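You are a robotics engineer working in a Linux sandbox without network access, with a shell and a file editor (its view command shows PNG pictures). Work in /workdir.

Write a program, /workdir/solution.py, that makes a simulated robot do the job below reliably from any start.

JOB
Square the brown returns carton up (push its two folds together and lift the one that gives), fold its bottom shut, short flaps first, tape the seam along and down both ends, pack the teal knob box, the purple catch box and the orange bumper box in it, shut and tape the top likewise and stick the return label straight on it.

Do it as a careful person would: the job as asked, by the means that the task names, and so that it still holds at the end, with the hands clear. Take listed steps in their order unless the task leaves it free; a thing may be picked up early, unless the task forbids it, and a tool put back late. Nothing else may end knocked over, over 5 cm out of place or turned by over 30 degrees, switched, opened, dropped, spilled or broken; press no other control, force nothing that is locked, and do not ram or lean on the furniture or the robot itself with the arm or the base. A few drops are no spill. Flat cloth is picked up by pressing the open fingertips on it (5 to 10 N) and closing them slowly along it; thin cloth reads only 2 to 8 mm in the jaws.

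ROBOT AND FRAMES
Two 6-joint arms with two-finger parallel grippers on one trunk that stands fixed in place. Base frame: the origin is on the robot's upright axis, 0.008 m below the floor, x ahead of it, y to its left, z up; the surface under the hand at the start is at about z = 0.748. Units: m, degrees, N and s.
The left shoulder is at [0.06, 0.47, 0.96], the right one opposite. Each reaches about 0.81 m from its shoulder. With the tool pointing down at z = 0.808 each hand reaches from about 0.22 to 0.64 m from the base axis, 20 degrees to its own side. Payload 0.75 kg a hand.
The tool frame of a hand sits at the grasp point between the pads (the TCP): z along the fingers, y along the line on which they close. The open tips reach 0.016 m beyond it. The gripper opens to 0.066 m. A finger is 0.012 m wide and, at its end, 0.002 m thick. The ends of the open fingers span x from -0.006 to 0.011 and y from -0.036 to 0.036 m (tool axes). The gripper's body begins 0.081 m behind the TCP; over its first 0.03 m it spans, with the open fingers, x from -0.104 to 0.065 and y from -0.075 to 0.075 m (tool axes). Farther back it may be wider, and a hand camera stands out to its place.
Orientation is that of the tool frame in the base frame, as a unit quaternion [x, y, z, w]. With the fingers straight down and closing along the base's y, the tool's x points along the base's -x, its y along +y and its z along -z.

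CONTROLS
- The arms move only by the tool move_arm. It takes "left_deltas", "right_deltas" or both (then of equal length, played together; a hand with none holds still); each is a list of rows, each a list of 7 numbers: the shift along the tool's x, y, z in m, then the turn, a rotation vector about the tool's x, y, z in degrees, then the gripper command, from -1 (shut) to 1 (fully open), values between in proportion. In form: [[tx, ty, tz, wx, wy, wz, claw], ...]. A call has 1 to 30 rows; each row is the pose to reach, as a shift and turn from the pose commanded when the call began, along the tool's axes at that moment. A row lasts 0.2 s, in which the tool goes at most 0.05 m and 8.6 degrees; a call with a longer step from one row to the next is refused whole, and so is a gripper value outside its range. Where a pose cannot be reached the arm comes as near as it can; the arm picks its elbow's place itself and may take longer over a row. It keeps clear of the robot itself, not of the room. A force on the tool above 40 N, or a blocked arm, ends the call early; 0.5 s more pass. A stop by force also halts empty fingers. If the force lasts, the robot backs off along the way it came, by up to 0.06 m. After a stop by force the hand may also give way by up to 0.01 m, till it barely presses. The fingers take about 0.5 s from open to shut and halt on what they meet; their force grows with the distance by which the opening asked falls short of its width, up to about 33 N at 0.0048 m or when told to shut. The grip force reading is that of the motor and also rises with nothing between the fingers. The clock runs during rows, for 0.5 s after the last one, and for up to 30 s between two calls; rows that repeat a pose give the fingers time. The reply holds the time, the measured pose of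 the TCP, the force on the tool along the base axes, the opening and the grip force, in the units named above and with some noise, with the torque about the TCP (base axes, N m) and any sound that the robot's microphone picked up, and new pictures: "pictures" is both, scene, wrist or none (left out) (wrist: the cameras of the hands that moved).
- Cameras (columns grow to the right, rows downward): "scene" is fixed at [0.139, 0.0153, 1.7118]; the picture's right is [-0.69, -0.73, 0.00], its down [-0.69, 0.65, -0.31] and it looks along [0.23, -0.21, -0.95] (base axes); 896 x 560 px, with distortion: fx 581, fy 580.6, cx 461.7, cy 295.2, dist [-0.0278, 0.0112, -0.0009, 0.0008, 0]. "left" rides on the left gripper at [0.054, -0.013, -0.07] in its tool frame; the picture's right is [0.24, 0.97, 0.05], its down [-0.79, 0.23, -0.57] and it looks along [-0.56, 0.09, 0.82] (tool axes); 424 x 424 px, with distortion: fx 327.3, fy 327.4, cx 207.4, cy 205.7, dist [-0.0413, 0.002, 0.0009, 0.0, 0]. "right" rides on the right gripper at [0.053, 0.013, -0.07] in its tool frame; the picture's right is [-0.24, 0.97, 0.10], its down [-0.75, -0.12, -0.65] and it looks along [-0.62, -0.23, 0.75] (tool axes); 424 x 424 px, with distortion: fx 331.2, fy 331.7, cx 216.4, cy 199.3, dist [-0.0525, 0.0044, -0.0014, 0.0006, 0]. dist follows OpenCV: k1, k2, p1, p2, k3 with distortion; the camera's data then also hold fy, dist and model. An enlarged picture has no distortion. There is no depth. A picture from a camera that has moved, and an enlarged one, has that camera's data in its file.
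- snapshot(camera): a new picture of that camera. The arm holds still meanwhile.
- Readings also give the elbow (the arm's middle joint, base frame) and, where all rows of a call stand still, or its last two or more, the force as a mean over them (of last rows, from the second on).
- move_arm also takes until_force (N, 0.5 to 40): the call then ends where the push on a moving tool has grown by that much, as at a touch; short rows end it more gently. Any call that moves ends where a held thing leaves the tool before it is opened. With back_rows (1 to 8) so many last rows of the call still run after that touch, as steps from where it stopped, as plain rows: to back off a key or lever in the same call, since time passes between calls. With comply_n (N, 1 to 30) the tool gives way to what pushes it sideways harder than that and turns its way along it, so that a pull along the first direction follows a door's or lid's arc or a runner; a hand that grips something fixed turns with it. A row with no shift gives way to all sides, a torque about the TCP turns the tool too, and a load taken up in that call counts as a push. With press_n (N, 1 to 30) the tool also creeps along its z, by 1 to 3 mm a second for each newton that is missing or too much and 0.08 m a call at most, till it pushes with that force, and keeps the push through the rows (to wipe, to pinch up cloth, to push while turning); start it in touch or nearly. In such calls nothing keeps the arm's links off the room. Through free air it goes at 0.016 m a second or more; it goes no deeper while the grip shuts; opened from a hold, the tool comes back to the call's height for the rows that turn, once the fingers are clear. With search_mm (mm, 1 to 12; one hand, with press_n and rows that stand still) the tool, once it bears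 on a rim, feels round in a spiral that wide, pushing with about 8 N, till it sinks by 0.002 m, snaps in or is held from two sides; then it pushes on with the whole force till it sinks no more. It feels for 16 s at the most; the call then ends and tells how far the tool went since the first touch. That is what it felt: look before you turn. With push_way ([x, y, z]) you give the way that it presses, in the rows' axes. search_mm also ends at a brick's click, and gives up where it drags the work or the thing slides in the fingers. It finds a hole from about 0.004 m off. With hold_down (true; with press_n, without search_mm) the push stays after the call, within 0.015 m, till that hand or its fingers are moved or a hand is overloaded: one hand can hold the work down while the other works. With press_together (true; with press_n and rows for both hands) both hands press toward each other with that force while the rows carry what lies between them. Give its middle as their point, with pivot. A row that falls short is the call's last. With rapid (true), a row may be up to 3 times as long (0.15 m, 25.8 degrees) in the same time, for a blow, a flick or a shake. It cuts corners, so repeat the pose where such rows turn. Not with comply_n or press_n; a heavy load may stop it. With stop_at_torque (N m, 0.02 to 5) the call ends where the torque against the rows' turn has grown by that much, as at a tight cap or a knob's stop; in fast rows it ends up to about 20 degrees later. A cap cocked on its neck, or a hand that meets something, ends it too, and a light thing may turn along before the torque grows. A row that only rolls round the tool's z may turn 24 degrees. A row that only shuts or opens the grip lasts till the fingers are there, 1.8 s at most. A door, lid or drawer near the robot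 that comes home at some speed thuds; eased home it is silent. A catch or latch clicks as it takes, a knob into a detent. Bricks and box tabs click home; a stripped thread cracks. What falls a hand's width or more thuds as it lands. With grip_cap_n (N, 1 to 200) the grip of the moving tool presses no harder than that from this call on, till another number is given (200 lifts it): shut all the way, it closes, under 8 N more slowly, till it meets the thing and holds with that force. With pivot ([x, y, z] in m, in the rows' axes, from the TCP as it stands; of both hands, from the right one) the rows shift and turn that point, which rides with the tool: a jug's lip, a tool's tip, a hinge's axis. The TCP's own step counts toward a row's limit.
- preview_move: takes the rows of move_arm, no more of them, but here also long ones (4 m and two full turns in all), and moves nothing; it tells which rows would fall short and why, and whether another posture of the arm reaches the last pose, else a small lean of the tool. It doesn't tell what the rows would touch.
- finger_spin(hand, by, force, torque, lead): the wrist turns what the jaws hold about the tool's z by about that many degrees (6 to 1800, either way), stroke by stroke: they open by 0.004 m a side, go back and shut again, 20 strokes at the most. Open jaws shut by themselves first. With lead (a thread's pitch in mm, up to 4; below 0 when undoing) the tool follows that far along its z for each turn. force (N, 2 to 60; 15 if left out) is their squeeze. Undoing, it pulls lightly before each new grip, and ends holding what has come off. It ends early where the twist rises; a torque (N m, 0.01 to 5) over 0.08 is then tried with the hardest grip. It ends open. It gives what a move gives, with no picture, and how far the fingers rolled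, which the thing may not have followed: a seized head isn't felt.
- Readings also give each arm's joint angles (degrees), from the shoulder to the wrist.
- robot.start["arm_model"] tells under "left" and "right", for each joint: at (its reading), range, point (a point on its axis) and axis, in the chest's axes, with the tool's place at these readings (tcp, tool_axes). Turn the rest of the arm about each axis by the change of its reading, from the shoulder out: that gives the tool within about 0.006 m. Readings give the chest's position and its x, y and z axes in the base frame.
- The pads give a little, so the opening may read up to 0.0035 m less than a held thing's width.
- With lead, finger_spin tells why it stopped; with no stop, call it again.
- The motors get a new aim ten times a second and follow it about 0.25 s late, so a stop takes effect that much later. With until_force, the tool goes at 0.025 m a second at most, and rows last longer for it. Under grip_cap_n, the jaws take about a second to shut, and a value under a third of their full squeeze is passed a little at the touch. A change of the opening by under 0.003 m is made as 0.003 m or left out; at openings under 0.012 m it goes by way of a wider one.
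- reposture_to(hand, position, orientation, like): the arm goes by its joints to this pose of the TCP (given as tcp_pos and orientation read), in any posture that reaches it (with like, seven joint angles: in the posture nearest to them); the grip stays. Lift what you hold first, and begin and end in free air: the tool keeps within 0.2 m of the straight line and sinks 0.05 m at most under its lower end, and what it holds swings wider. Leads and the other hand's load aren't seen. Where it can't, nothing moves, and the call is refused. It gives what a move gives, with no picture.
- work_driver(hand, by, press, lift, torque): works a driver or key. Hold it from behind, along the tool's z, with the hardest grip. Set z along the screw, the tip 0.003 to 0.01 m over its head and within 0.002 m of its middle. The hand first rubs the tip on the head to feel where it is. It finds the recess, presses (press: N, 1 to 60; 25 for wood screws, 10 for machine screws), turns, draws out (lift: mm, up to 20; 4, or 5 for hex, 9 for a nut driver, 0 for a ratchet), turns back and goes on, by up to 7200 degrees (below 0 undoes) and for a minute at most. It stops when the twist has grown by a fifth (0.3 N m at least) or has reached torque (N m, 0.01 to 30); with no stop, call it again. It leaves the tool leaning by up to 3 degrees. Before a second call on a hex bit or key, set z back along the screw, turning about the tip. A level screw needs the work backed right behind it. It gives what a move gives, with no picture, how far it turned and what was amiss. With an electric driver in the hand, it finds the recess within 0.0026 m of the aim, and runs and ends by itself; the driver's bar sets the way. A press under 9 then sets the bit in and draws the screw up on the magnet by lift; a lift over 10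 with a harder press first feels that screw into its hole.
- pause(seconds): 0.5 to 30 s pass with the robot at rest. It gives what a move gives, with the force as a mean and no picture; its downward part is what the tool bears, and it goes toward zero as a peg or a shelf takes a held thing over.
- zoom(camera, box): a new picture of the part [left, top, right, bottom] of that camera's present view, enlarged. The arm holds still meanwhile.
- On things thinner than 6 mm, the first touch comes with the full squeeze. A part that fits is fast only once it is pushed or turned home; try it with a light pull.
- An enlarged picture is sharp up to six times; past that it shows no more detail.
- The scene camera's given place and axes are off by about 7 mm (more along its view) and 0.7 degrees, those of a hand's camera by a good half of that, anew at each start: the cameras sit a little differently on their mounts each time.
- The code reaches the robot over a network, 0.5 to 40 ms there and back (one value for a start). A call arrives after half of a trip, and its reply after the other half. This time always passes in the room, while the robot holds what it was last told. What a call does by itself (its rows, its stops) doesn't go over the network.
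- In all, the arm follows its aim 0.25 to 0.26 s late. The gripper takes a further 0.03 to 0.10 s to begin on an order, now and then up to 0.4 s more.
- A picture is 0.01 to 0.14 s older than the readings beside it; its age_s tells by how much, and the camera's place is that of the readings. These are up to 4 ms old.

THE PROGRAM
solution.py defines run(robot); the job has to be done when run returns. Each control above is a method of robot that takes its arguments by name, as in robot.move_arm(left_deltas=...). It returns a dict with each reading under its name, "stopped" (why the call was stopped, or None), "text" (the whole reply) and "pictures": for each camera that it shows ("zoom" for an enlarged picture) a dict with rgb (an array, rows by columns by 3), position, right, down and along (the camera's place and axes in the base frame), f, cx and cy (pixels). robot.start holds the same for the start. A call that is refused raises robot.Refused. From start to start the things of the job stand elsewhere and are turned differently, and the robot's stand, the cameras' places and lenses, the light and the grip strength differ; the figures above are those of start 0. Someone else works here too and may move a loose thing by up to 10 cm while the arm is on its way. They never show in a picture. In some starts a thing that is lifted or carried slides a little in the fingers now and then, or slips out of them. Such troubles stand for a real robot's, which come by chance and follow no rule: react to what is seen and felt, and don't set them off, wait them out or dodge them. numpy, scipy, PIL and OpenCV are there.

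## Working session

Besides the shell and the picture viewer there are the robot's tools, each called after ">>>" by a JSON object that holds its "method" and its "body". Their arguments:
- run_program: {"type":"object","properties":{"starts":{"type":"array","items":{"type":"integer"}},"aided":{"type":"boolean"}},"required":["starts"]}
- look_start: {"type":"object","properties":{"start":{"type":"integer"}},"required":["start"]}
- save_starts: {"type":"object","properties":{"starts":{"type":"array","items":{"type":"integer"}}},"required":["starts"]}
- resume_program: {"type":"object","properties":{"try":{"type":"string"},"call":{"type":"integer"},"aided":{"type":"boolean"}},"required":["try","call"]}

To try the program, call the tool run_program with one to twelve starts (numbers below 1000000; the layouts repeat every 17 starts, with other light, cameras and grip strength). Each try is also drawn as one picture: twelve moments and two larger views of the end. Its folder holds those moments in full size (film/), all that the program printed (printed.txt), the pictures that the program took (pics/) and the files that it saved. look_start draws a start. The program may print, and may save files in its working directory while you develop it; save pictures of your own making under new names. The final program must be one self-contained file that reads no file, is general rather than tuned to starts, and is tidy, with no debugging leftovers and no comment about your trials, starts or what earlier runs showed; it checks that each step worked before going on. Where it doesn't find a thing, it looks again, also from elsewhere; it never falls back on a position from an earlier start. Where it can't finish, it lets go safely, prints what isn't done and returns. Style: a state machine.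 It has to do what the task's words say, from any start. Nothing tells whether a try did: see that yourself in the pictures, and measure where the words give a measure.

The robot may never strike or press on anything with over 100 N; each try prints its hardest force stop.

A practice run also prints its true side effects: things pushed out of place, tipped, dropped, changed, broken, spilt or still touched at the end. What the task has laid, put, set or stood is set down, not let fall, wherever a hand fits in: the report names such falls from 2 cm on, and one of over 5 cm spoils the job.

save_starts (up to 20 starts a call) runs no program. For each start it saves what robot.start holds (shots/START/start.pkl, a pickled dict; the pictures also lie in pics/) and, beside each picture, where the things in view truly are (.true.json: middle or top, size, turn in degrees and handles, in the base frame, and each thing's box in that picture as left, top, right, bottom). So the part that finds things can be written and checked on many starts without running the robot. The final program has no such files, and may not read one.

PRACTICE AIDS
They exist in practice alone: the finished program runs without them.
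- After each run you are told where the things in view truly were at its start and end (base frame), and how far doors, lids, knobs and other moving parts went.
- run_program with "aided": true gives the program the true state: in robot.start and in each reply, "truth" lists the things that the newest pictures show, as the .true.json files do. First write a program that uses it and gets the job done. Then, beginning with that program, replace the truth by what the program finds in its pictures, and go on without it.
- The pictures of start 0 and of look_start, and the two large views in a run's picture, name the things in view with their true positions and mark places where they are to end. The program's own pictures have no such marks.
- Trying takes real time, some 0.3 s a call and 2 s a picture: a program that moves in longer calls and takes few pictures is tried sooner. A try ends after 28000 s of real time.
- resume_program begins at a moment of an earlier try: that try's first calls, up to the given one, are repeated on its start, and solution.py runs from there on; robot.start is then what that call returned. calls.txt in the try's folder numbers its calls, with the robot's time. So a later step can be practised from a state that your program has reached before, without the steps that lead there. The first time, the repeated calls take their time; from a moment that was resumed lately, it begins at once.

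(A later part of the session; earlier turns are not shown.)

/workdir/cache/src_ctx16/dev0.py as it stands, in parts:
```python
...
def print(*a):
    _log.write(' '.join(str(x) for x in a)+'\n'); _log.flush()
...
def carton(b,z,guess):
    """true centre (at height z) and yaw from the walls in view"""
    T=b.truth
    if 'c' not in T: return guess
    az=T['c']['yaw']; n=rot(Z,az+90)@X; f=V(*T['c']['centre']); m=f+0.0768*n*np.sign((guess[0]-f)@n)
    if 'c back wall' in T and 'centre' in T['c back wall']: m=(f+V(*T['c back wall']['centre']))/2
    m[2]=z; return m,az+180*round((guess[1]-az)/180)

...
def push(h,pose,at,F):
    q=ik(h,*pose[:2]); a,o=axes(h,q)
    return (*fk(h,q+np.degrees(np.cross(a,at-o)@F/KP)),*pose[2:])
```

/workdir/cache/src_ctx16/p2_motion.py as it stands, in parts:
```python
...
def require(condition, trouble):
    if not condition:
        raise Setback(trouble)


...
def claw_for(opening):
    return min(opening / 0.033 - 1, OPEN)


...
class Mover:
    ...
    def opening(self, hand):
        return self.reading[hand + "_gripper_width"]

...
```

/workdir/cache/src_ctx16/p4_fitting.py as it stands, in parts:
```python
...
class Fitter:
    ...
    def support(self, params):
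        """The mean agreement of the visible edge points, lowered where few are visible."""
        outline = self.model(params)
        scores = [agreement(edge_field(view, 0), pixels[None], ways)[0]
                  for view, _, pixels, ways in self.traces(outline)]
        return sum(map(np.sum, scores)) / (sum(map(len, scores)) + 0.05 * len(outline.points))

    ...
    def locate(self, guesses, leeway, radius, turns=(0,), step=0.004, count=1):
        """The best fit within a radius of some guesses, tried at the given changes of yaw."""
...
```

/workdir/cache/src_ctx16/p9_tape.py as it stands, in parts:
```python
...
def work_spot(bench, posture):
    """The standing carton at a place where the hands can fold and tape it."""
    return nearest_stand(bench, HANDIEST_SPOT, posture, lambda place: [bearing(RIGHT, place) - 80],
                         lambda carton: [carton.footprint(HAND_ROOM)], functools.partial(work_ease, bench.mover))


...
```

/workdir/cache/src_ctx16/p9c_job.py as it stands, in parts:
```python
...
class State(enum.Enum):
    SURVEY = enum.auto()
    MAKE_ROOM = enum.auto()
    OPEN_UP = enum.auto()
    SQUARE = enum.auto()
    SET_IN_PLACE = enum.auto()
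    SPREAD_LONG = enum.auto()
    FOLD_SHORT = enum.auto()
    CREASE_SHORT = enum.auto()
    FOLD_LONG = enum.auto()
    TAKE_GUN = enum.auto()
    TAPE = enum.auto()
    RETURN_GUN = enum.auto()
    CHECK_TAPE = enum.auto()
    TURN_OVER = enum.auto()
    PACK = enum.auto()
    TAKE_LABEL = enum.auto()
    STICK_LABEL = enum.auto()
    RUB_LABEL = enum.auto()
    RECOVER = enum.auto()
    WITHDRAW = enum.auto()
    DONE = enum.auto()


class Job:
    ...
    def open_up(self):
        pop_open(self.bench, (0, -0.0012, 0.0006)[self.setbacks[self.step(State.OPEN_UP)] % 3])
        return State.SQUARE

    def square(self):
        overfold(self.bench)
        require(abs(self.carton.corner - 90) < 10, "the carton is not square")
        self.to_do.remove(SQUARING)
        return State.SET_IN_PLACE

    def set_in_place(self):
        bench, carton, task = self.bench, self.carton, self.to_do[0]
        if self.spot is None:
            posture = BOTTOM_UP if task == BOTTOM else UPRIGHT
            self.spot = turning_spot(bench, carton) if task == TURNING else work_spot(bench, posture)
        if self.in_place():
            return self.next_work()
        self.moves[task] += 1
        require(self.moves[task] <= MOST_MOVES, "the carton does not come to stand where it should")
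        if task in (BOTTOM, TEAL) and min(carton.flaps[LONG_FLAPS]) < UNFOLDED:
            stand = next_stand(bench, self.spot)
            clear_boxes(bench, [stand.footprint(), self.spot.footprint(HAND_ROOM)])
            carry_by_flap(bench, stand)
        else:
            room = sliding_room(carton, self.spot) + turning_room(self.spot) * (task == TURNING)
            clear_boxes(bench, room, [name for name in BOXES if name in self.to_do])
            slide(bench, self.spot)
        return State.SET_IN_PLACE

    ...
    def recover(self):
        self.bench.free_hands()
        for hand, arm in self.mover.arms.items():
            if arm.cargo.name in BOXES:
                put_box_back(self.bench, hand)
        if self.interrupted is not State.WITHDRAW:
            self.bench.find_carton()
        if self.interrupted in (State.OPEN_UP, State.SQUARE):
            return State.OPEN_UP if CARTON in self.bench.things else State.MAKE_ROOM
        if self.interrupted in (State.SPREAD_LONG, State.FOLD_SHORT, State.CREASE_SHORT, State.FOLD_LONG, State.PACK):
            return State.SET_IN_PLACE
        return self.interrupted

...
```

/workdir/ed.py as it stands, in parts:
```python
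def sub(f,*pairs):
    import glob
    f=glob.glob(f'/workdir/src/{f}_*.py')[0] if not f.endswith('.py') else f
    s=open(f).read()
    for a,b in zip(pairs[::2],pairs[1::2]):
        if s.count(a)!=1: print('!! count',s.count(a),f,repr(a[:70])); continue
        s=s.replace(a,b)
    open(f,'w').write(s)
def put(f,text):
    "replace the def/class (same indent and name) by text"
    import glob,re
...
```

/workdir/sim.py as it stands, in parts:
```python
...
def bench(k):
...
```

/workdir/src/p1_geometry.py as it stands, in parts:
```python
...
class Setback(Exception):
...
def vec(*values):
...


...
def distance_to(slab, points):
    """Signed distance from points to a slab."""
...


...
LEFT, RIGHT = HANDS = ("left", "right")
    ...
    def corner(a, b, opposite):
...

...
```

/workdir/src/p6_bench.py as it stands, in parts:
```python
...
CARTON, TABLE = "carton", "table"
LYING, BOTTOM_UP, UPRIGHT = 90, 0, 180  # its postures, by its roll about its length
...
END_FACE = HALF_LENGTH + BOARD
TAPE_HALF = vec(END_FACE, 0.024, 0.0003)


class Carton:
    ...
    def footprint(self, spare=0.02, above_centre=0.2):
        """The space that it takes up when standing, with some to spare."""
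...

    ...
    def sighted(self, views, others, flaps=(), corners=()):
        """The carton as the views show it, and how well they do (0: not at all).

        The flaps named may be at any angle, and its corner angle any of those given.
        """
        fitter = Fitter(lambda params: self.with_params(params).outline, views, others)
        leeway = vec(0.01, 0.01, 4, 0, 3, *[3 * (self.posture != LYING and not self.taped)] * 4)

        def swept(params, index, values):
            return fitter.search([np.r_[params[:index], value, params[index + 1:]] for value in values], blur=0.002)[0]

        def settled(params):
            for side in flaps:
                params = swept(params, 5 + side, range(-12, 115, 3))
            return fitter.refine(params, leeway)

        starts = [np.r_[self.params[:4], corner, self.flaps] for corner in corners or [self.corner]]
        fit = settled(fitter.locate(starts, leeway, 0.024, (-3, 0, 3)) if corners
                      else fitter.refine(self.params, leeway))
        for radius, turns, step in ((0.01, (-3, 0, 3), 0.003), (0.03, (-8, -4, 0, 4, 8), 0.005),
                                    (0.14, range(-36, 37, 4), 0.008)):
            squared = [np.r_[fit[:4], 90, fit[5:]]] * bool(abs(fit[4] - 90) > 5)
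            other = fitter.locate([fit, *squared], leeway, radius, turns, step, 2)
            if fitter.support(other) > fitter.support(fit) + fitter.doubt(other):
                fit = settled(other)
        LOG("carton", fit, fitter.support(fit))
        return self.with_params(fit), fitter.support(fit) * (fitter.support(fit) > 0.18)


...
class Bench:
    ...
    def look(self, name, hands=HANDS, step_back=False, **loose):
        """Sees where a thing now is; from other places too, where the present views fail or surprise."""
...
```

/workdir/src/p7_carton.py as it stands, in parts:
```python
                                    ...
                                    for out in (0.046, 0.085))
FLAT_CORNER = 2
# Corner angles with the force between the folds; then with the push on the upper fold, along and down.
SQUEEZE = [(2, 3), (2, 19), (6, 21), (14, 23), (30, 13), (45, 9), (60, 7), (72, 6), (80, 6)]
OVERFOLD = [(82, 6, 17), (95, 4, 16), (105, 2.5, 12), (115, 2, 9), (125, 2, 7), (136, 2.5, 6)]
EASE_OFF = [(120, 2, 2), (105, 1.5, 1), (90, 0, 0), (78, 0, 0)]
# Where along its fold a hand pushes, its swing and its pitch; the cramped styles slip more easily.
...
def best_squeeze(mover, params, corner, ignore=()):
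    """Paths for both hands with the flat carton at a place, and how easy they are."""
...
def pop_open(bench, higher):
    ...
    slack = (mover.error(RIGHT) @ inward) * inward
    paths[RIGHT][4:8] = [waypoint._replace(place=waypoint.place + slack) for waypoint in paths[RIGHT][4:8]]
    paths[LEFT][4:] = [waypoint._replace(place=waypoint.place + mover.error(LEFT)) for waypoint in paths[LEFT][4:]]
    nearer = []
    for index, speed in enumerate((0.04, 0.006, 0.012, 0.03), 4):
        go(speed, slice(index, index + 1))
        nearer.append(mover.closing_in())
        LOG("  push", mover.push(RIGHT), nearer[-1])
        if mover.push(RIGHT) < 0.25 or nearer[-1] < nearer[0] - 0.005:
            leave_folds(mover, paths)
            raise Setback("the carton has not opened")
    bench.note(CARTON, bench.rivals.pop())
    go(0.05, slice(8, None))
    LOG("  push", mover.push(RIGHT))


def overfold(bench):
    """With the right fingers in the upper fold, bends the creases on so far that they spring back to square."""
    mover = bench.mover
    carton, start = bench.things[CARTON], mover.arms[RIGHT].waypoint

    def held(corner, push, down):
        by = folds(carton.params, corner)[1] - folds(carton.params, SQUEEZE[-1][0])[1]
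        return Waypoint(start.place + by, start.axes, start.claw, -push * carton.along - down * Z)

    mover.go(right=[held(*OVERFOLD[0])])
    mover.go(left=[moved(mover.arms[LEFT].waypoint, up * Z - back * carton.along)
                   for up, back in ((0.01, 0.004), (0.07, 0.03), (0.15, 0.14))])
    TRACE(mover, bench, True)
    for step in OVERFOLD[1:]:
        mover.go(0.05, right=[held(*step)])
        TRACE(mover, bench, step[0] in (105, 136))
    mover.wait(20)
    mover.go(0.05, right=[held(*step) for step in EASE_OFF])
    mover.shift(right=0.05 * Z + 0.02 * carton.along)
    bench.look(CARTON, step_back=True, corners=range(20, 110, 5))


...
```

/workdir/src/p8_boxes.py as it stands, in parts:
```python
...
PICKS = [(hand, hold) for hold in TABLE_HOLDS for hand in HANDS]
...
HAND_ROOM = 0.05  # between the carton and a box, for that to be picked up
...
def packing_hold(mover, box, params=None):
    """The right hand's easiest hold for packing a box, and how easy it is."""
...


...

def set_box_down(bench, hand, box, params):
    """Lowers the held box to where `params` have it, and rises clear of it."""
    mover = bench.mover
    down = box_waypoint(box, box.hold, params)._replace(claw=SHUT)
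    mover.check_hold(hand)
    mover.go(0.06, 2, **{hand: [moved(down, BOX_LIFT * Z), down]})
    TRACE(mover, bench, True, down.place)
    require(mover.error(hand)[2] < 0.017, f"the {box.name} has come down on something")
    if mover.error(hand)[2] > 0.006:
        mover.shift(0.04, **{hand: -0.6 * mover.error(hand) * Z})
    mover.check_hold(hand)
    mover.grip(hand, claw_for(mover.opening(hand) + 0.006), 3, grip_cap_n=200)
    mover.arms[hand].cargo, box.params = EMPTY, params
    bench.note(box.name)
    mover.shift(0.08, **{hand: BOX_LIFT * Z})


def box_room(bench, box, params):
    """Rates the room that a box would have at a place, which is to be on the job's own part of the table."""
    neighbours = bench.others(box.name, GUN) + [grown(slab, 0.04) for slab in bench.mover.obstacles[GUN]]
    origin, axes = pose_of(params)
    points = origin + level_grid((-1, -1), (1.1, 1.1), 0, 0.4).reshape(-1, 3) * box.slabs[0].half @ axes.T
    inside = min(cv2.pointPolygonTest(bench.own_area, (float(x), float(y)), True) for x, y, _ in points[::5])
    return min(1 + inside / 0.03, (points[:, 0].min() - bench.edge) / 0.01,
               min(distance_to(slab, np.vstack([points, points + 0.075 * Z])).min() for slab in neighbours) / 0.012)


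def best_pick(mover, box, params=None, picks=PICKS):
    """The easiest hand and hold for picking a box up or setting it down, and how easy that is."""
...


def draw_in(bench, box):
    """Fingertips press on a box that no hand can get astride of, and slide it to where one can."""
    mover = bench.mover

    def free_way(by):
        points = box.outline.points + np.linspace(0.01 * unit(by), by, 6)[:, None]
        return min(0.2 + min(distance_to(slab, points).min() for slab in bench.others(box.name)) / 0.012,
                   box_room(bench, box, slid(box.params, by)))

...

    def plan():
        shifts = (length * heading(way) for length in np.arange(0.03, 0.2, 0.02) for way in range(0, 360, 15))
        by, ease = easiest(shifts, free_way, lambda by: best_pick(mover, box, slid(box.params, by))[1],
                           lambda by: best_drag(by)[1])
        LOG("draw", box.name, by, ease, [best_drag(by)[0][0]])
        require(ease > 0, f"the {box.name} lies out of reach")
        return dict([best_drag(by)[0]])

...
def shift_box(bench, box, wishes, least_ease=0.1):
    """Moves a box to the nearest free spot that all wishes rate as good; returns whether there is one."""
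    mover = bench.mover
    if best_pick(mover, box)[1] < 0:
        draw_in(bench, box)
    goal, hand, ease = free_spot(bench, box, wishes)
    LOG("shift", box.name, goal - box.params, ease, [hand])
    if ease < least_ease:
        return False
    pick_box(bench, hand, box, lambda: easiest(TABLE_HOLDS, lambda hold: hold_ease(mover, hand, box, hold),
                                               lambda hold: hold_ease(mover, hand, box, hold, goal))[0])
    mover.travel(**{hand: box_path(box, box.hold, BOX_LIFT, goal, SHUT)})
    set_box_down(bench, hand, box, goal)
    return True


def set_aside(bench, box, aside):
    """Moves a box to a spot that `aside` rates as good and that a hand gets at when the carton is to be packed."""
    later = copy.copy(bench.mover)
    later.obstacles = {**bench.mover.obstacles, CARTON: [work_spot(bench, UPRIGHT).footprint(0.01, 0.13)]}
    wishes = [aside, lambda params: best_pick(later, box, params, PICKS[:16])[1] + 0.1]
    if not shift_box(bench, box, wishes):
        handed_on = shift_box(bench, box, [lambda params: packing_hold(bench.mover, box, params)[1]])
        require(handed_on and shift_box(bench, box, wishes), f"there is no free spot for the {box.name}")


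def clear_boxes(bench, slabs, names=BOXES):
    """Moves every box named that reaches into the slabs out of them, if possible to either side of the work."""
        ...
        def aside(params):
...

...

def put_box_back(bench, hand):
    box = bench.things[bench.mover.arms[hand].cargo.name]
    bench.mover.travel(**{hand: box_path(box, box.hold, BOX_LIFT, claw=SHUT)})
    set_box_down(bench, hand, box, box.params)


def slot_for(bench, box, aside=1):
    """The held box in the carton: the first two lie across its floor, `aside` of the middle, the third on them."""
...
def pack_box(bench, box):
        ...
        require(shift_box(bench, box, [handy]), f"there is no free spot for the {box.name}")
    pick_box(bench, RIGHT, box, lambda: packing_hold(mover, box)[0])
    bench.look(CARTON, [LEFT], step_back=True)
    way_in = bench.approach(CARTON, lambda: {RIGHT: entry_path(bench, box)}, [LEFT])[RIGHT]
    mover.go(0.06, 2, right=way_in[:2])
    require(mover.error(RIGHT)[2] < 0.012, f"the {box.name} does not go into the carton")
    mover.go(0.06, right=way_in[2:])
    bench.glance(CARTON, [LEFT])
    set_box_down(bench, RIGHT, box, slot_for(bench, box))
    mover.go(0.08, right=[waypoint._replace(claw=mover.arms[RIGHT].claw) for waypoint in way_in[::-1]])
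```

```bash
cd /workdir && cat > _e.py <<'EOF'
from ed import *
sub('p7', "(90, 0, 0), (78, 0, 0)]", "(88, 0, 0)]",
'''    def plan():
        params = bench.things[name].params
        ways, ease = best_squeeze(mover, params, params[4] if name == CARTON else FLAT_CORNER)
''', '''    def corner():
        return bench.things[name].corner if name == CARTON else FLAT_CORNER

    def plan():
        ways, ease = best_squeeze(mover, bench.things[name].params, corner())
''',
"        if mover.push(RIGHT) < 0.25 or nearer[-1] < nearer[0] - 0.005:",
"        if corner() < STIFF_CORNER and (mover.push(RIGHT) < 0.25 or nearer[-1] < nearer[0] - 0.005):",
"FLAT_CORNER = 2\n", "FLAT_CORNER = 2\nSTIFF_CORNER = 25  # from a wider one the carton gives too easily for the hands to feel it\n")
sub('p6', '''            other = fitter.locate([fit, *squared], leeway, radius, turns, step, 2)
''', '''            afresh = starts[::2] * bool(corners and fitter.support(fit) < LEAST_SUPPORT)
            other = fitter.locate([fit, *squared, *afresh], leeway, radius, turns, step, 2)
''', "(fitter.support(fit) > 0.18)", "(fitter.support(fit) > LEAST_SUPPORT)",
"TAPE_HALF = vec(END_FACE, 0.024, 0.0003)\n", "TAPE_HALF = vec(END_FACE, 0.024, 0.0003)\nLEAST_SUPPORT = 0.18  # with which the carton counts as seen\n")
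sub('p9c', "    SQUARE = enum.auto()\n", "    OVERFOLD = enum.auto()\n    CHECK_SQUARE = enum.auto()\n",
"        return State.SQUARE\n", "        return State.OVERFOLD\n",
'''    def square(self):
        overfold(self.bench)
        require(abs(self.carton.corner - 90) < 10, "the carton is not square")
''', '''    def overfold(self):
        bend_creases_on(self.bench)
        return State.CHECK_SQUARE

    def check_square(self):
        if abs(self.carton.corner - 90) > 12:
            return State.OPEN_UP
''',
'''        if self.interrupted in (State.OPEN_UP, State.SQUARE):
            return State.OPEN_UP if CARTON''', '''        if self.interrupted in (State.OPEN_UP, State.OVERFOLD):
            return State.CHECK_SQUARE if CARTON''',
"            clear_boxes(bench, [stand.footprint(), self.spot.footprint(HAND_ROOM)])\n", "            make_way(bench, stand, self.spot)\n")
sub('p7', "def overfold(bench):", "def bend_creases_on(bench):")
put('p8', '''
def set_aside(bench, box, aside):
    """Moves a box to a spot that `aside` rates as good and that a hand gets at when the carton is to be packed."""
    wishes = [aside, functools.partial(fetching_ease, bench.mover, work_spot(bench, UPRIGHT), box)]
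    if not shift_box(bench, box, wishes):
        handed_on = shift_box(bench, box, [lambda params: packing_hold(bench.mover, box, params)[1]])
        require(handed_on and shift_box(bench, box, wishes), f"there is no free spot for the {box.name}")
    require(aside(box.params) > -0.2, f"the {box.name} is still in the way")
''')
sub('p8', "def draw_in(bench, box):", '''def fetching_ease(mover, carton, box, params=None):
    """How easily a hand would get at a box if the carton stood as given."""
    later = copy.copy(mover)
    later.obstacles = {**mover.obstacles, CARTON: [carton.footprint(0.01, 0.13)]}
    return best_pick(later, box, params, PICKS[:16])[1] + 0.1


def draw_in(bench, box):''',
"def put_box_back(bench, hand):", '''def make_way(bench, stand, spot):
    """Clears the carton's next stand and its final spot of boxes, also of those that it would hem in there."""
    for name in BOXES:
        hemmed_in = fetching_ease(bench.mover, spot, bench.things[name]) < 0.3
        clear_boxes(bench, [stand.footprint(), spot.footprint(HAND_ROOM) if hemmed_in else spot.footprint()], [name])


def put_box_back(bench, hand):''',
'''def set_box_down(bench, hand, box, params):
    """Lowers the held box to where `params` have it, and rises clear of it."""''',
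'''def set_box_down(bench, hand, box, params, wider=0.03):
    """Lowers the held box to where `params` have it, opens the fingers so much wider and rises clear of it."""''',
"claw_for(mover.opening(hand) + 0.006)", "claw_for(mover.opening(hand) + wider)",
"    set_box_down(bench, RIGHT, box, slot_for(bench, box))", "    set_box_down(bench, RIGHT, box, slot_for(bench, box), 0.006)",
"    set_box_down(bench, hand, box, goal)\n", "    set_box_down(bench, hand, box, goal)\n    bench.look(box.name, [hand])\n",
'''    return min(1 + inside / 0.03, (points[:, 0].min() - bench.edge) / 0.01,
               min(distance_to(slab, np.vstack([points, points + 0.075 * Z])).min() for slab in neighbours) / 0.012)''',
'''    gap = min(distance_to(slab, np.vstack([points, points + 0.075 * Z])).min() for slab in neighbours)
    return min(1 + inside / 0.03, (points[:, 0].min() - bench.edge) / 0.01, (gap - 0.004) / 0.008)''')
EOF
./B NONE; grep -n "State.SQUARE\|overfold" src/p*.py; python3 ed.py work_spot work_ease; export OMP_NUM_THREADS=1 OPENBLAS_NUM_THREADS=1; nproc; nohup python3 - "list(range(17))+list(range(100,180))+[208,253]" < dry2.py > cache/mc3.txt 2>&1 &
```

```text
built
src/p9c_job.py:124:    def overfold(self):
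def work_spot(bench, posture):
    """The standing carton at a place where the hands can fold and tape it."""
    return nearest_stand(bench, HANDIEST_SPOT, posture, lambda place: [bearing(RIGHT, place) - 80],
                         lambda carton: [carton.footprint(HAND_ROOM)], functools.partial(work_ease, bench.mover))

def work_ease(mover, carton):
    """Rates a place for the standing carton by how easily the hands fold and tape it there."""
    arm = mover.arms[RIGHT]
    cargo, arm.cargo = arm.cargo, EMPTY
    eases = [best_left_hold(mover, carton, ways)[1] for ways in (flap_holds, side_holds)]
    eases += [best_fold(mover, carton, side)[1] for side in (FAR_END, LEFT_SIDE)]
    arm.cargo = HELD_GUN
    eases += [mover.ease(RIGHT, roller_path(carton, half), (CARTON, GUN, *BOXES)) for half in (FIRST_HALF, SECOND_HALF)]
    arm.cargo = cargo
    return min(eases)

1
```

```bash
cd /workdir && cat src/p9_tape.py; for s in 601 602 603 608; do grep -B12 "FAIL check_tape" runs/100_start$s/log.txt | grep -i "bare\|tape\|shares" | grep -v "STATE\|find" | cut -c1-200; done
```

```text
# ---------------------------------------------------------------- taping

GUN_WEIGHT = 4.4
GUN_GRIP = vec(-0.044, -0.017, -0.014)  # where the fingertips take the handle
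GUN_HANG = GUN_GRIP - (0.003, 0, 0)  # where they hold it once it hangs
GUN_CREEP = 0.007  # how far it has slid on in them by the time it is laid down
FIRM_TWIST, MOST_TWIST = 6, 16.5
TWIST_CREEP = 0.00065  # how far the hanging gun slides on for each degree of twist
TWIST_DRIFT = 0.00055  # how far its roller goes aside for each
GUN_BALLS = np.array([(x, -0.017, 0, 0.02) for x in (-0.135, -0.1, -0.065, -0.03)]
                     + [(*(GUN_ROLL + 0.028 * heading(way)), 0.032) for way in range(0, 360, 72)]
                     + [(0.11, -0.033, 0, 0.022)] + [(*(GUN_ROLLER + z * Z), 0.015) for z in (-0.016, 0.016)])
WALL = END_FACE + ROLLER_RADIUS
TAPE_DOWN = 0.053
END_SPOTS = (-0.011, -0.029, -0.047)
HANDIEST_SPOT = vec(0.345, -0.165, -33)  # x, y and yaw of the carton that suit both arms' reach best

# Lifted by its handle, the gun swings in the fingers until the handle meets the hand's camera.
GUN_IN_HAND = aim(0, 51).T
HELD_GUN = Cargo(GUN, 2 * GUN_HANDLE.half[1], GUN_WEIGHT,
                 np.c_[(GUN_BALLS[:, :3] - GUN_HANG) @ GUN_IN_HAND.T, GUN_BALLS[:, 3]],
                 -GUN_IN_HAND @ GUN_HANG, GUN_IN_HAND @ (GUN_ROLLER - GUN_HANG), GUN_IN_HAND[:, 2])

# A stroke of the roller has stations (along, up, lean) on the way in, on the carton and on the
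# way out, the force with which it bears (along, up), the rips that are heard if the tape takes
# and the spots (along, up) where the tape is then seen. Bearing on an end wall makes the gun
# twist in the jaws, so there the hand twists against that, by so many degrees with a weak grip.
Stroke = namedtuple("Stroke", "way_in run way_out force rips spots twist", defaults=[0])
UP_FAR_END = Stroke([(WALL + 0.035, -0.03, 0), (WALL + 0.02, -TAPE_DOWN, 0)],
                    [(WALL - 0.003, -TAPE_DOWN, 0), (WALL - 0.003, -0.006, 2)],
                    [(WALL + 0.005, 0, 3), (WALL, 0.032, 6)],
                    (-4.5, 0), 2, [(END_FACE + 0.001, up) for up in END_SPOTS], 12.5)
FAR_SEAM = Stroke([(0.097, 0.032, 8)], [(0.097, ROLLER_RADIUS, 8), (0.025, ROLLER_RADIUS, 8)], [(0.025, 0.034, 8)],
                  (0, -9), 2, [(along, 0.004) for along in (0.1, 0.08, 0.06, 0.04, 0.02)])
NEAR_SEAM = Stroke([(0.025, 0.034, 40)], [(0.03, ROLLER_RADIUS, 40), (-0.108, ROLLER_RADIUS, 52)],
                   [(-0.112, 0.026, 56)],
                   (0, -10.5), 5, [(-along, 0.004) for along in (0, 0.02, 0.04, 0.06, 0.08, 0.1)])
DOWN_NEAR_END = Stroke([(-WALL - 0.02, 0.022, 56), (-WALL - 0.02, -0.016, 57)],
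                       [(-WALL, -0.016, 58), (-WALL, -TAPE_DOWN - 0.007, 58)],
                       [(-WALL - 0.025, -TAPE_DOWN + 0.005, 55), (-WALL - 0.025, 0.02, 48), (-WALL, 0.06, 35)],
                       (4.5, 0), 2, [(-END_FACE - 0.001, up) for up in END_SPOTS], MOST_TWIST)
FIRST_HALF, SECOND_HALF = [UP_FAR_END, FAR_SEAM], [NEAR_SEAM, DOWN_NEAR_END]
STROKES = FIRST_HALF + SECOND_HALF


class Taping:
    """One side's strokes: those still to be made, and those made, by whether the tape was heard to take."""

    def __init__(self):
        self.to_do, self.taken, self.missed = STROKES.copy(), [], []


def roller_at(carton, along, up, lean, roller):
    """The hand's waypoint with the roller, given in its axes, at a place on the carton and the gun leaning back."""
    nose = sin(lean) * carton.along - cos(lean) * Z
    axes = np.column_stack([nose, np.cross(nose, carton.across), -carton.across]) @ GUN_IN_HAND.T
    return Waypoint(carton.top(along, 0, up) - axes @ roller, axes, SHUT, bend=1 if lean < 25 else -1)


def roller_path(carton, strokes, roller=HELD_GUN.nose):
    return [roller_at(carton, *station, roller)
            for stroke in strokes for station in stroke.way_in + stroke.run + stroke.way_out]


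def sight_gun(bench):
    """Looks how far the gun has swung in the fingers, which sets its roller aside."""
    arm = bench.mover.arms[RIGHT]
    place, axes = bench.mover.true_pose(RIGHT)

    def pose(params):
        gun_axes = axes @ to_matrix(np.r_[0, params[2:]]) @ GUN_IN_HAND
        return place - gun_axes @ (GUN_HANG + params[0] * X + params[1] * Z), gun_axes

    views = [bench.eyes.scene(bench.things[CARTON].top(), 0.3), bench.eyes.wrist(LEFT)]
    gun, arm.cargo = arm.cargo, EMPTY
    fitter = Fitter(lambda params: assemble([GUN_SHAPE], *pose(params)), list(map(bench.eyes.correct, views)),
                    bench.others())
    arm.cargo = gun
    swung, = fitter.search([vec(0, 0, swing, 0) for swing in range(-24, 13)], blur=0.002)
    fit = fitter.refine(swung, vec(0.003, 0.003, 2, 2))
    origin, gun_axes = pose(fit)
    aside = ((origin + gun_axes @ GUN_ROLLER - place) @ axes - gun.nose) @ gun.upside
    LOG("gun", fit, fitter.support(fit), aside)
    if fitter.support(fit) > 0.22:
        arm.cargo = gun._replace(nose=gun.nose + aside * gun.upside)


def flap_holds(carton):
    """Ways for the open left fingertips to come down on both long flaps and press them shut."""
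    for along, pitch in itertools.product((-0.04, -0.055, -0.07), (45, 40, 35)):
        yield [Waypoint(carton.top(along, 0, up), aim(carton.yaw - 12, pitch), claw, -press * Z) for up, claw, press in
               ((0.1, OPEN, 0), (0.045, OPEN, 0), (0.025, 0.6, 5), (0.004, 0.5, 13))]


def side_holds(carton):
    """Ways for the back of a left finger to press on the carton's top edge; its tip would pierce the board."""
    for swing, pitch in itertools.product((52, 47, 42), (19, 22)):
        down = Waypoint(carton.top(-0.02, 0.052, 0.005), aim(carton.yaw - swing, pitch, -90), SHUT,
                        -11 * Z - carton.along)
        yield [moved(down, 0.06 * Z + 0.02 * carton.across), moved(down, 0.01 * Z), down]


def best_left_hold(mover, carton, ways):
    return easiest(ways(carton), lambda path: mover.ease(LEFT, path, (FLAT, CARTON)))


def work_ease(mover, carton):
    """Rates a place for the standing carton by how easily the hands fold and tape it there."""
    arm = mover.arms[RIGHT]
    cargo, arm.cargo = arm.cargo, EMPTY
    eases = [best_left_hold(mover, carton, ways)[1] for ways in (flap_holds, side_holds)]
    eases += [best_fold(mover, carton, side)[1] for side in (FAR_END, LEFT_SIDE)]
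    arm.cargo = HELD_GUN
    eases += [mover.ease(RIGHT, roller_path(carton, half), (CARTON, GUN, *BOXES)) for half in (FIRST_HALF, SECOND_HALF)]
    arm.cargo = cargo
    return min(eases)


def work_spot(bench, posture):
    """The standing carton at a place where the hands can fold and tape it."""
    return nearest_stand(bench, HANDIEST_SPOT, posture, lambda place: [bearing(RIGHT, place) - 80],
                         lambda carton: [carton.footprint(HAND_ROOM)], functools.partial(work_ease, bench.mover))


def gun_path(mover, params):
    """From above the gun's handle down to the grip on it."""
    origin, axes = pose_of(params)
    grips = [Waypoint(origin + axes @ GUN_GRIP + GUN_HALF_THICKNESS * Z, aim(params[2] + twist, pitch), 0.5)
             for twist in (0, 6, -6) for pitch in (55, 62, 70, 78)]
    return easiest(([moved(grip, 0.1 * Z), moved(grip, 0.04 * Z), grip] for grip in grips),
                   lambda path: mover.ease(RIGHT, path, (GUN, TABLE, CARTON)))[0]


def grip_gun(bench):
    mover = bench.mover
    mover.go(0.07, 2, **bench.approach(GUN, lambda: {RIGHT: gun_path(mover, bench.things[GUN].params)}))
    mover.grip(RIGHT, SHUT, 6, grip_cap_n=20)


def lift_gun(bench):
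    """Lifts the gun in a grip that lets it swing onto its rest, then grips it with all force."""
    bench.lift(RIGHT, HELD_GUN, 0.09)
    bench.mover.grip(RIGHT, SHUT, grip_cap_n=200)


def lay_gun(bench, params):
    mover = bench.mover
    mover.arms[RIGHT].cargo = EMPTY
    path = gun_path(mover, slid(params, -GUN_CREEP * heading(params[2])))
    mover.arms[RIGHT].cargo = HELD_GUN
    lowering = [moved(path[-1], up * Z)._replace(claw=SHUT) for up in (0.06, 0.01, 0)]
    mover.travel(right=lowering)
    mover.go(0.07, 2, right=lowering)
    mover.arms[RIGHT].cargo, bench.things[GUN].params = EMPTY, params
    bench.note(GUN)
    mover.grip(RIGHT, path[-1].claw)
    mover.go(right=path[::-1])


def roll(bench, stroke, taping, attempt):
    """Feels for the carton with the roller and runs it through a stroke; returns whether the tape was heard to take.

    A stroke that has missed before is made with more twist, and then a little to either side.
    """
    mover, carton, arm = bench.mover, bench.things[CARTON], bench.mover.arms[RIGHT]
    misses = taping.missed.count(stroke)
    angle = np.interp(mover.squeeze(RIGHT), (21, 27), (stroke.twist, FIRM_TWIST))
    angle = min(angle + 4 * misses, MOST_TWIST) if stroke.twist else 0
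    twist = turn(2, -np.sign(stroke.force[0]) * angle)
    sideways = TWIST_DRIFT * angle + (0, 0, 0.008, -0.008)[misses % 4]
    force = stroke.force[0] * carton.along + stroke.force[1] * Z
    mover.sounds.clear()
    sight_gun(bench)
    way_in, run, way_out = ([roller_at(carton, *station, arm.cargo.nose + sideways * arm.cargo.upside)
                             for station in part]
                            for part in stroke[:3])
    if stroke == FAR_SEAM:  # the roller may have run over the edge
        way_in[0], run[0] = (moved(start, -0.014 * attempt * carton.along) for start in (way_in[0], run[0]))
    mover.go(0.06, right=way_in)
    off = -mover.error(RIGHT) * Z * bool(stroke.twist)
    mover.go(0.06, 0, right=[moved(run[0], off)])

    def bear_on(waypoints, speed):
        mover.go(speed, right=[Waypoint(each.place + off, each.axes @ twist, SHUT, force) for each in waypoints])

    for _ in range(8):
        bear_on(run[:1], 0.04)
        error, to_roller = mover.error(RIGHT), run[0].axes @ arm.cargo.nose
        above = (error + off) @ (to_roller / to_roller[2] if stroke.twist else Z)
        LOG("  bear", vec((error + off) @ carton.across, above))
        lowest = -0.021 if stroke == NEAR_SEAM else -0.012
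        if not lowest < above < 0.021:  # it has missed its place, or the carton has slid
            mover.go(0.06, 0, right=way_in[-1:] + way_out)
            return False
        rise = -0.7 * above if stroke.twist else error[2] + 0.003
        miss = rise * Z - 0.6 * (error + off) @ carton.across * carton.across
        off += miss
        if np.linalg.norm(miss) < 0.003 or off @ unit(force) > 0.027:
            break
    TRACE(mover, bench, True, carton.top())
    bear_on(run, 0.015)
    TRACE(mover, bench, True, carton.top())
    onto_top = stroke == DOWN_NEAR_END and (mover.error(RIGHT) - error) @ carton.along > 0.0035
    mover.go(0.06, 0, right=way_out)
    if stroke == UP_FAR_END:
        arm.cargo = arm.cargo._replace(nose=arm.cargo.nose + TWIST_CREEP * (angle - FIRM_TWIST) * unit(arm.cargo.nose))
    LOG("rips", mover.sounds.count("rip"), onto_top)
    taken = mover.sounds.count("rip") >= stroke.rips and not onto_top
    (taping.taken if taken else taping.missed).append(stroke)
    return taken


def make_stroke(bench, stroke, taping):
    """Tries a stroke until the tape is heard to take or has twice failed to; returns whether it has taken."""
    mover, misses = bench.mover, len(taping.missed)
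    for attempt in range(3):
        mover.go(0.06, 2, right=roller_path(bench.things[CARTON], [stroke], mover.arms[RIGHT].cargo.nose)[:1])
        mover.check_hold(RIGHT)
        if attempt:
            bench.glance(CARTON, [LEFT])
        taken = roll(bench, stroke, taping, attempt)
        if taken or len(taping.missed) == misses + 2:
            break
    return taken


def tape_seam(bench, taping):
    """Makes the strokes that are still to be made, while the left hand holds the carton."""
    mover = bench.mover
    mover.travel(right=roller_path(bench.things[CARTON], taping.to_do[:1]))
    ways = flap_holds if taping.to_do[0] in FIRST_HALF else side_holds
    hold = bench.approach(CARTON, lambda: {LEFT: best_left_hold(mover, bench.things[CARTON], ways)[0]})[LEFT]
    mover.go(0.05, 2, left=hold)
    require(mover.error(LEFT)[2] < 0.008, "the long flaps do not go down")
    bench.rivals = [bench.things[CARTON]]
    bench.note(CARTON, bench.things[CARTON].with_flaps(LONG_FLAPS, 90))
    bench.glance(CARTON, [LEFT])
    for stroke in taping.to_do.copy():
        if stroke == NEAR_SEAM and ways is flap_holds:
            lifted, hold = moved(hold[-1], 0.04 * Z), best_left_hold(mover, bench.things[CARTON], side_holds)[0]
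            mover.go(0.08, left=[lifted, *hold])
            mover.change_wrist(RIGHT, roller_path(bench.things[CARTON], SECOND_HALF, mover.arms[RIGHT].cargo.nose))
        taken, carton = make_stroke(bench, stroke, taping), bench.things[CARTON]
        if stroke == FAR_SEAM and not carton.taped:
            require(taken, "the tape has not taken")
            bench.note(CARTON, Carton(carton.posture, carton.params, taped=True))
        taping.to_do.remove(stroke)
    mover.go(0.08, left=hold[::-1])
    bench.rivals = []


def looks_bare(carton, views, along, up):
    """Whether all views of a spot on the seam's line show it in the colour that the board has to its sides."""
    spot = carton.top(along, 0, up)
    points = spot + np.multiply.outer([(-0.013, -0.006, 0.006, 0.013), (-0.055, -0.043, 0.043, 0.055)], carton.across)
    contrasts = []
    for view in views:
        seen = view.sees(points)
        if seen.any(1).all() and unit(view.place - spot) @ (Z if up > 0 else np.sign(along) * carton.along) > 0.3:
            tone = np.log(sample(view.rgb, view.project(points)) + 10.0)
            tape, board = (np.median(tints[shown]) for tints, shown in zip(tone[..., 0] - tone[..., 2], seen))
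            contrasts.append(abs(tape - board))
    SPOT(round(max(contrasts, default=-1), 2))
    return max(contrasts, default=1) < 0.22


def missing_strokes(bench, taping, patches):
    """Looks at the seam and at both ends; returns the strokes from the first to the last that has left no tape.

    Glare can hide tape, so a stroke that has twice been heard to take counts as done.
    After two patches, an end that is taped most of the way down will do.
    """
    views = []
    for aside in (0, -20, 20):
        carton = bench.things[CARTON]
        for hand, end, swing in ((RIGHT, 1, -55), (LEFT, -1, 15)):
            bench.watch(carton.top(end * END_FACE), [hand], swing + aside, end * carton.along)
        carton = bench.look(CARTON)
        views += bench.views
        bare = [index for index, stroke in enumerate(STROKES) if taping.taken.count(stroke) < 2
                for along, up in stroke.spots
                if (patches < 2 or up > END_SPOTS[-1]) and looks_bare(carton, views, along, up)]
        LOG("bare", bare, SPOT())
        if not bare:
            return []
    return STROKES[bare[0]:bare[-1] + 1]
[613 1195] bare [2, 2] [0.92, 0.89, 0.88, 0.99, 0.88, 0.91, 0.96, 1.01, 1.07, 1.11, 1.14, 0.65, 0.01, 0.07, 0.53, 0.4, 0.55]
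[618 1200] bare [2, 2] [0.94, 0.9, 0.91, 0.99, 0.89, 0.92, 0.96, 1.04, 1.08, 1.12, 1.14, 0.64, 0.01, 0.08, 0.52, 0.47, 0.58]
[623 1204] bare [2, 2] [0.93, 0.89, 0.9, 1.0, 0.89, 0.93, 0.97, 1.04, 1.09, 1.12, 1.14, 0.64, 0.01, 0.09, 0.52, 0.47, 0.58]
[623 1204] FAIL check_tape Setback('some tape is missing')
[306 589] bare [3, 3] [0.96, 0.98, 1.02, 0.91, 0.94, 0.98, 0.99, 0.97, 0.99, 0.91, 0.89, 0.91, 0.86, 0.86, 0.71, 0.01, 0.02]
[311 594] bare [3, 3] [0.96, 0.98, 1.02, 0.91, 0.96, 0.99, 0.99, 0.98, 1.0, 0.94, 0.9, 0.92, 0.87, 0.87, 0.67, 0.03, 0.02]
[316 599] bare [3, 3] [0.96, 0.98, 1.02, 0.92, 0.96, 0.99, 0.99, 0.98, 1.0, 0.93, 0.92, 0.92, 0.9, 0.87, 0.7, 0.03, 0.02]
[316 599] FAIL check_tape Setback('some tape is missing')
[293 565] bare [2] [1.44, 1.39, 1.31, 1.19, 1.23, 1.17, 1.19, 1.13, 1.12, 0.77, 0.71, 0.57, 0.33, 0.07, 0.85, 0.6, 0.59]
[298 570] bare [2] [1.45, 1.41, 1.34, 1.19, 1.24, 1.17, 1.19, 1.14, 1.12, 0.77, 0.73, 0.59, 0.37, 0.13, 0.84, 0.6, 0.59]
[303 574] bare [2] [1.46, 1.43, 1.36, 1.2, 1.25, 1.18, 1.2, 1.14, 1.12, 0.76, 0.74, 0.59, 0.37, 0.13, 0.84, 0.6, 0.6]
[303 574] FAIL check_tape Setback('some tape is missing')
[683 1312] bare [2] [1.53, 1.48, 1.3, 1.17, 1.18, 1.15, 1.17, 1.12, 1.17, 1.24, 0.86, 0.76, 0.37, 0.2, 0.64, 0.4, 0.47]
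[688 1316] bare [2] [1.55, 1.48, 1.3, 1.17, 1.18, 1.18, 1.2, 1.13, 1.18, 1.26, 0.88, 0.78, 0.37, 0.2, 0.62, 0.39, 0.5]
[693 1321] bare [2] [1.55, 1.48, 1.38, 1.18, 1.19, 1.17, 1.19, 1.13, 1.18, 1.26, 0.89, 0.77, 0.37, 0.22, 0.66, 0.42, 0.47]
[693 1321] FAIL check_tape Setback('some tape is missing')
[761 1430] bare [1] [0.83, 0.83, 0.79, 0.76, 0.77, 0.04, 0.56, 0.84, 0.95, 0.96, 1.04, 0.96, 0.88, 0.94, 0.61, 0.64, 0.48]
[766 1434] bare [1] [0.89, 0.83, 0.81, 0.78, 0.76, 0.04, 0.56, 0.86, 0.95, 0.96, 1.04, 0.96, 0.89, 0.93, 0.67, 0.64, 0.48]
[771 1439] bare [1] [0.91, 0.83, 0.81, 0.78, 0.76, 0.04, 0.58, 0.86, 0.95, 0.97, 1.04, 0.96, 0.93, 0.93, 0.67, 0.66, 0.5]
[771 1439] FAIL check_tape Setback('some tape is missing')
```

```bash
cd /workdir && grep -n "stopped" runs/100_start*/log.txt | cut -c1-260; python3 - <<'EOF'
import json,glob,numpy as np
for d in sorted(glob.glob('runs/100_*')):
    R=[json.loads(l) for l in open(d+'/readings.txt')]
    F=np.array([[np.linalg.norm(r[2]),np.linalg.norm(r[5])] for r in R]); i=np.unravel_index(F.argmax(),F.shape); print(d,R[i[0]][0],i[1],F.max().round(1))
EOF
cat cache/mc3.txt
```

```text
runs/100_start600/log.txt:69:[134 276]   !! {'stopped': 'stopped in row 2 (right hand): the held thing left the tool; the commanded pose is now the measured one', 'stopped in row 2 (right hand)': 'the held thing left the tool; the commanded pose is now the mea
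runs/100_start600/log.txt:116:[235 445]   !! {'stopped': 'stopped in row 2 (right hand): the held thing left the tool; the commanded pose is now the measured one', 'stopped in row 2 (right hand)': 'the held thing left the tool; the commanded pose is now the me
runs/100_start600/log.txt:219:[449 860]   !! {'stopped': 'stopped in row 5 (right hand): the held thing left the tool; the commanded pose is now the measured one', 'stopped in row 5 (right hand)': 'the held thing left the tool; the commanded pose is now the me
runs/100_start600/log.txt:220:[449 860] FAIL go<lift<pick_box<shift_box<pack_box<pack Setback('the move was stopped: stopped in row 5 (right hand): the held thing left the tool; the commanded pose is now the measured one')
runs/100_start600/log.txt:222:[450 860] PRINT Setback in PACK: the move was stopped: stopped in row 5 (right hand): the held thing left the tool; the commanded pose is now the measured one
runs/100_start600/log.txt:230:[471 905]   !! {'stopped': 'stopped in row 7 (right hand): the held thing left the tool; the commanded pose is now the measured one', 'stopped in row 7 (right hand)': 'the held thing left the tool; the commanded pose is now the me
runs/100_start600/log.txt:231:[471 905] FAIL go<set_box_down<shift_box<pack_box<pack Setback('the move was stopped: stopped in row 7 (right hand): the held thing left the tool; the commanded pose is now the measured one')
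runs/100_start600/log.txt:233:[472 905] PRINT Setback in PACK: the move was stopped: stopped in row 7 (right hand): the held thing left the tool; the commanded pose is now the measured one
runs/100_start600/log.txt:278:[610 1153]   !! {'stopped': 'stopped in row 2 (right hand): the held thing left the tool; the commanded pose is now the measured one', 'stopped in row 2 (right hand)': 'the held thing left the tool; the commanded pose is now the m
runs/100_start601/log.txt:78:[160 338]   !! {'stopped': 'stopped in row 2 (right hand): the held thing left the tool; the commanded pose is now the measured one', 'stopped in row 2 (right hand)': 'the held thing left the tool; the commanded pose is now the mea
runs/100_start601/log.txt:214:[487 960]   !! {'stopped': 'stopped in row 3 (right hand): the held thing left the tool; the commanded pose is now the measured one', 'stopped in row 3 (right hand)': 'the held thing left the tool; the commanded pose is now the me
runs/100_start602/log.txt:92:[187 366]   !! {'stopped': 'stopped in row 2 (right hand): the held thing left the tool; the commanded pose is now the measured one', 'stopped in row 2 (right hand)': 'the held thing left the tool; the commanded pose is now the mea
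runs/100_start602/log.txt:267:[591 1106]   !! {'stopped': 'stopped in row 2 (right hand): the held thing left the tool; the commanded pose is now the measured one', 'stopped in row 2 (right hand)': 'the held thing left the tool; the commanded pose is now the m
runs/100_start602/log.txt:281:[621 1161]   !! {'stopped': 'stopped in row 2 (right hand): the held thing left the tool; the commanded pose is now the measured one', 'stopped in row 2 (right hand)': 'the held thing left the tool; the commanded pose is now the m
runs/100_start603/log.txt:77:[149 295]   !! {'stopped': 'stopped in row 1 (right hand): the held thing left the tool; the commanded pose is now the measured one', 'stopped in row 1 (right hand)': 'the held thing left the tool; the commanded pose is now the mea
runs/100_start603/log.txt:91:[179 351]   !! {'stopped': 'stopped in row 3 (right hand): the held thing left the tool; the commanded pose is now the measured one', 'stopped in row 3 (right hand)': 'the held thing left the tool; the commanded pose is now the mea
runs/100_start603/log.txt:246:[538 1045]   !! {'stopped': 'stopped in row 2 (right hand): the held thing left the tool; the commanded pose is now the measured one', 'stopped in row 2 (right hand)': 'the held thing left the tool; the commanded pose is now the m
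runs/100_start604/log.txt:64:[122 256]   !! {'stopped': 'stopped in row 2 (right hand): the held thing left the tool; the commanded pose is now the measured one', 'stopped in row 2 (right hand)': 'the held thing left the tool; the commanded pose is now the mea
runs/100_start604/log.txt:88:[177 353]   !! {'stopped': 'stopped in row 1 (right hand): the held thing left the tool; the commanded pose is now the measured one', 'stopped in row 1 (right hand)': 'the held thing left the tool; the commanded pose is now the mea
runs/100_start604/log.txt:217:[483 928]   !! {'stopped': 'stopped in row 2 (right hand): the held thing left the tool; the commanded pose is now the measured one', 'stopped in row 2 (right hand)': 'the held thing left the tool; the commanded pose is now the me
runs/100_start606/log.txt:69:[136 285]   !! {'stopped': 'stopped in row 2 (right hand): the held thing left the tool; the commanded pose is now the measured one', 'stopped in row 2 (right hand)': 'the held thing left the tool; the commanded pose is now the mea
runs/100_start606/log.txt:223:[506 995]   !! {'stopped': 'stopped in row 3 (right hand): the held thing left the tool; the commanded pose is now the measured one', 'stopped in row 3 (right hand)': 'the held thing left the tool; the commanded pose is now the me
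runs/100_start607/log.txt:17:[36 87]   !! {'stopped': 'stopped in row 5 (left hand): the held thing left the tool; the commanded pose is now the measured one', 'stopped in row 5 (left hand)': 'the held thing left the tool; the commanded pose is now the measure
runs/100_start607/log.txt:18:[36 87] FAIL go<lift<pick_box<shift_box<set_aside<clear_boxes<make_room Setback('the move was stopped: stopped in row 5 (left hand): the held thing left the tool; the commanded pose is now the measured one')
runs/100_start607/log.txt:20:[37 87] PRINT Setback in MAKE_ROOM: the move was stopped: stopped in row 5 (left hand): the held thing left the tool; the commanded pose is now the measured one
runs/100_start607/log.txt:93:[175 346]   !! {'stopped': 'stopped in row 2 (right hand): the held thing left the tool; the commanded pose is now the measured one', 'stopped in row 2 (right hand)': 'the held thing left the tool; the commanded pose is now the mea
runs/100_start608/log.txt:139:[249 458]   !! {'stopped': 'stopped in row 2 (right hand): the held thing left the tool; the commanded pose is now the measured one', 'stopped in row 2 (right hand)': 'the held thing left the tool; the commanded pose is now the me
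runs/100_start608/log.txt:290:[614 1168]   !! {'stopped': 'stopped in row 1 (right hand): the held thing left the tool; the commanded pose is now the measured one', 'stopped in row 1 (right hand)': 'the held thing left the tool; the commanded pose is now the m
runs/100_start609/log.txt:60:[117 255]   !! {'stopped': 'stopped in row 1 (right hand): the held thing left the tool; the commanded pose is now the measured one', 'stopped in row 1 (right hand)': 'the held thing left the tool; the commanded pose is now the mea
runs/100_start609/log.txt:74:[147 312]   !! {'stopped': 'stopped in row 1 (right hand): the held thing left the tool; the commanded pose is now the measured one', 'stopped in row 1 (right hand)': 'the held thing left the tool; the commanded pose is now the mea
runs/100_start609/log.txt:201:[450 879]   !! {'stopped': 'stopped in row 1 (right hand): the held thing left the tool; the commanded pose is now the measured one', 'stopped in row 1 (right hand)': 'the held thing left the tool; the commanded pose is now the me
runs/100_start609/log.txt:215:[480 933]   !! {'stopped': 'stopped in row 1 (right hand): the force on the tool passed its limit at 46 N (the readings are from after the stop); the commanded pose is now the measured one', 'stopped in row 1 (right hand)': 'the f
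runs/100_start609/log.txt:226:[505 971]   !! {'stopped': 'stopped in row 2 (right hand): the held thing left the tool; the commanded pose is now the measured one', 'stopped in row 2 (right hand)': 'the held thing left the tool; the commanded pose is now the me
runs/100_start523 64 1 24.6
runs/100_start600 562 1 29.4
runs/100_start601 654 0 24.2
runs/100_start602 678 0 24.9
runs/100_start603 658 0 24.7
runs/100_start604 153 1 29.8
runs/100_start605 166 0 27.2
runs/100_start606 84 1 23.2
runs/100_start607 98 0 37.6
runs/100_start608 123 1 33.9
runs/100_start609 479 1 32.4
runs/100_start610 77 1 35.0
0 ok cpu16 sp0.9l so1.0l
1 ok cpu22 so0.7r st0.6l sp0.7l
2 ok cpu23 sp0.6l st0.6l sp0.8l so0.6l PACK['l: q3 134 q3=139@0 shoul -4@0b18']
3 ok cpu32 st0.6l sp0.5l st0.9l sp0.6l so0.7l
```

```bash
cd /workdir && sleep 570; wc -l cache/mc3.txt
```

```text
51 cache/mc3.txt
```

```bash
cd /workdir && sleep 500; wc -l cache/mc3.txt; grep -v " ok " cache/mc3.txt | cut -c1-400; grep "\[" cache/mc3.txt | grep " ok " | cut -c1-260
```

```text
84 cache/mc3.txt
14 FAIL cpu36 st0.1l st1.0l st0.1l [MAKE_ROOM set_aside<clear_boxes there is no free spot for the teal knob box] st0.1l st1.0l st0.1l [MAKE_ROOM set_aside<clear_boxes there is no free spot for the teal knob box] st0.1l st1.0l st0.1l [MAKE_ROOM set_aside<clear_boxes there is no free spot for the teal knob box]
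139 FAIL cpu67 so0.1l so1.0r so0.1l [MAKE_ROOM set_aside<clear_boxes there is no free spot for the orange bumper box] so0.1l so1.0r moved so0.1r so0.9r so0.1r [MAKE_ROOM set_aside<clear_boxes there is no free spot for the orange bumper box] so0.1r so0.9r so0.1r [MAKE_ROOM set_aside<clear_boxes there is no free spot for the orange bumper box]
2 ok cpu23 sp0.6l st0.6l sp0.8l so0.6l PACK['l: q3 134 q3=139@0 shoul -4@0b18']
129 ok cpu19 so0.7l MAKE_ROOM['l: q3 88 q2=39@1 shoul -19@0b20'] st0.6l moved DRAWt0.7l st0.8l sp0.7l PACK['r: q3 51 q3=51@2 shoul -19@0b20']
135 ok cpu35 so0.8l MAKE_ROOM['l: q3 100 q6=-149@1 retur -4@1b6'] OVERFOLD['l: q3 128 q4=-186@2 shoul 8@0b15'] st0.7l moved st0.7l sp0.7l so0.6l
148 ok cpu22 st0.1r st0.8l sp0.7l PACK['l: q3 53 q2=59@1 retur -4@1b6'] so0.6l
152 ok cpu37 st0.7l sp0.1l sp1.0r sp0.1r [MAKE_ROOM set_aside<clear_boxes there is no free spot for the purple catch box] st0.7l sp0.2r st0.6l sp0.6r so0.8l
157 ok cpu46 sp0.5l moved DRAWp0.7r sp0.4l OVERFOLD['l: q3 125 q4=-192@2 shoul 18@0b15 WIND'] st0.6l sp0.7l so0.7l
```

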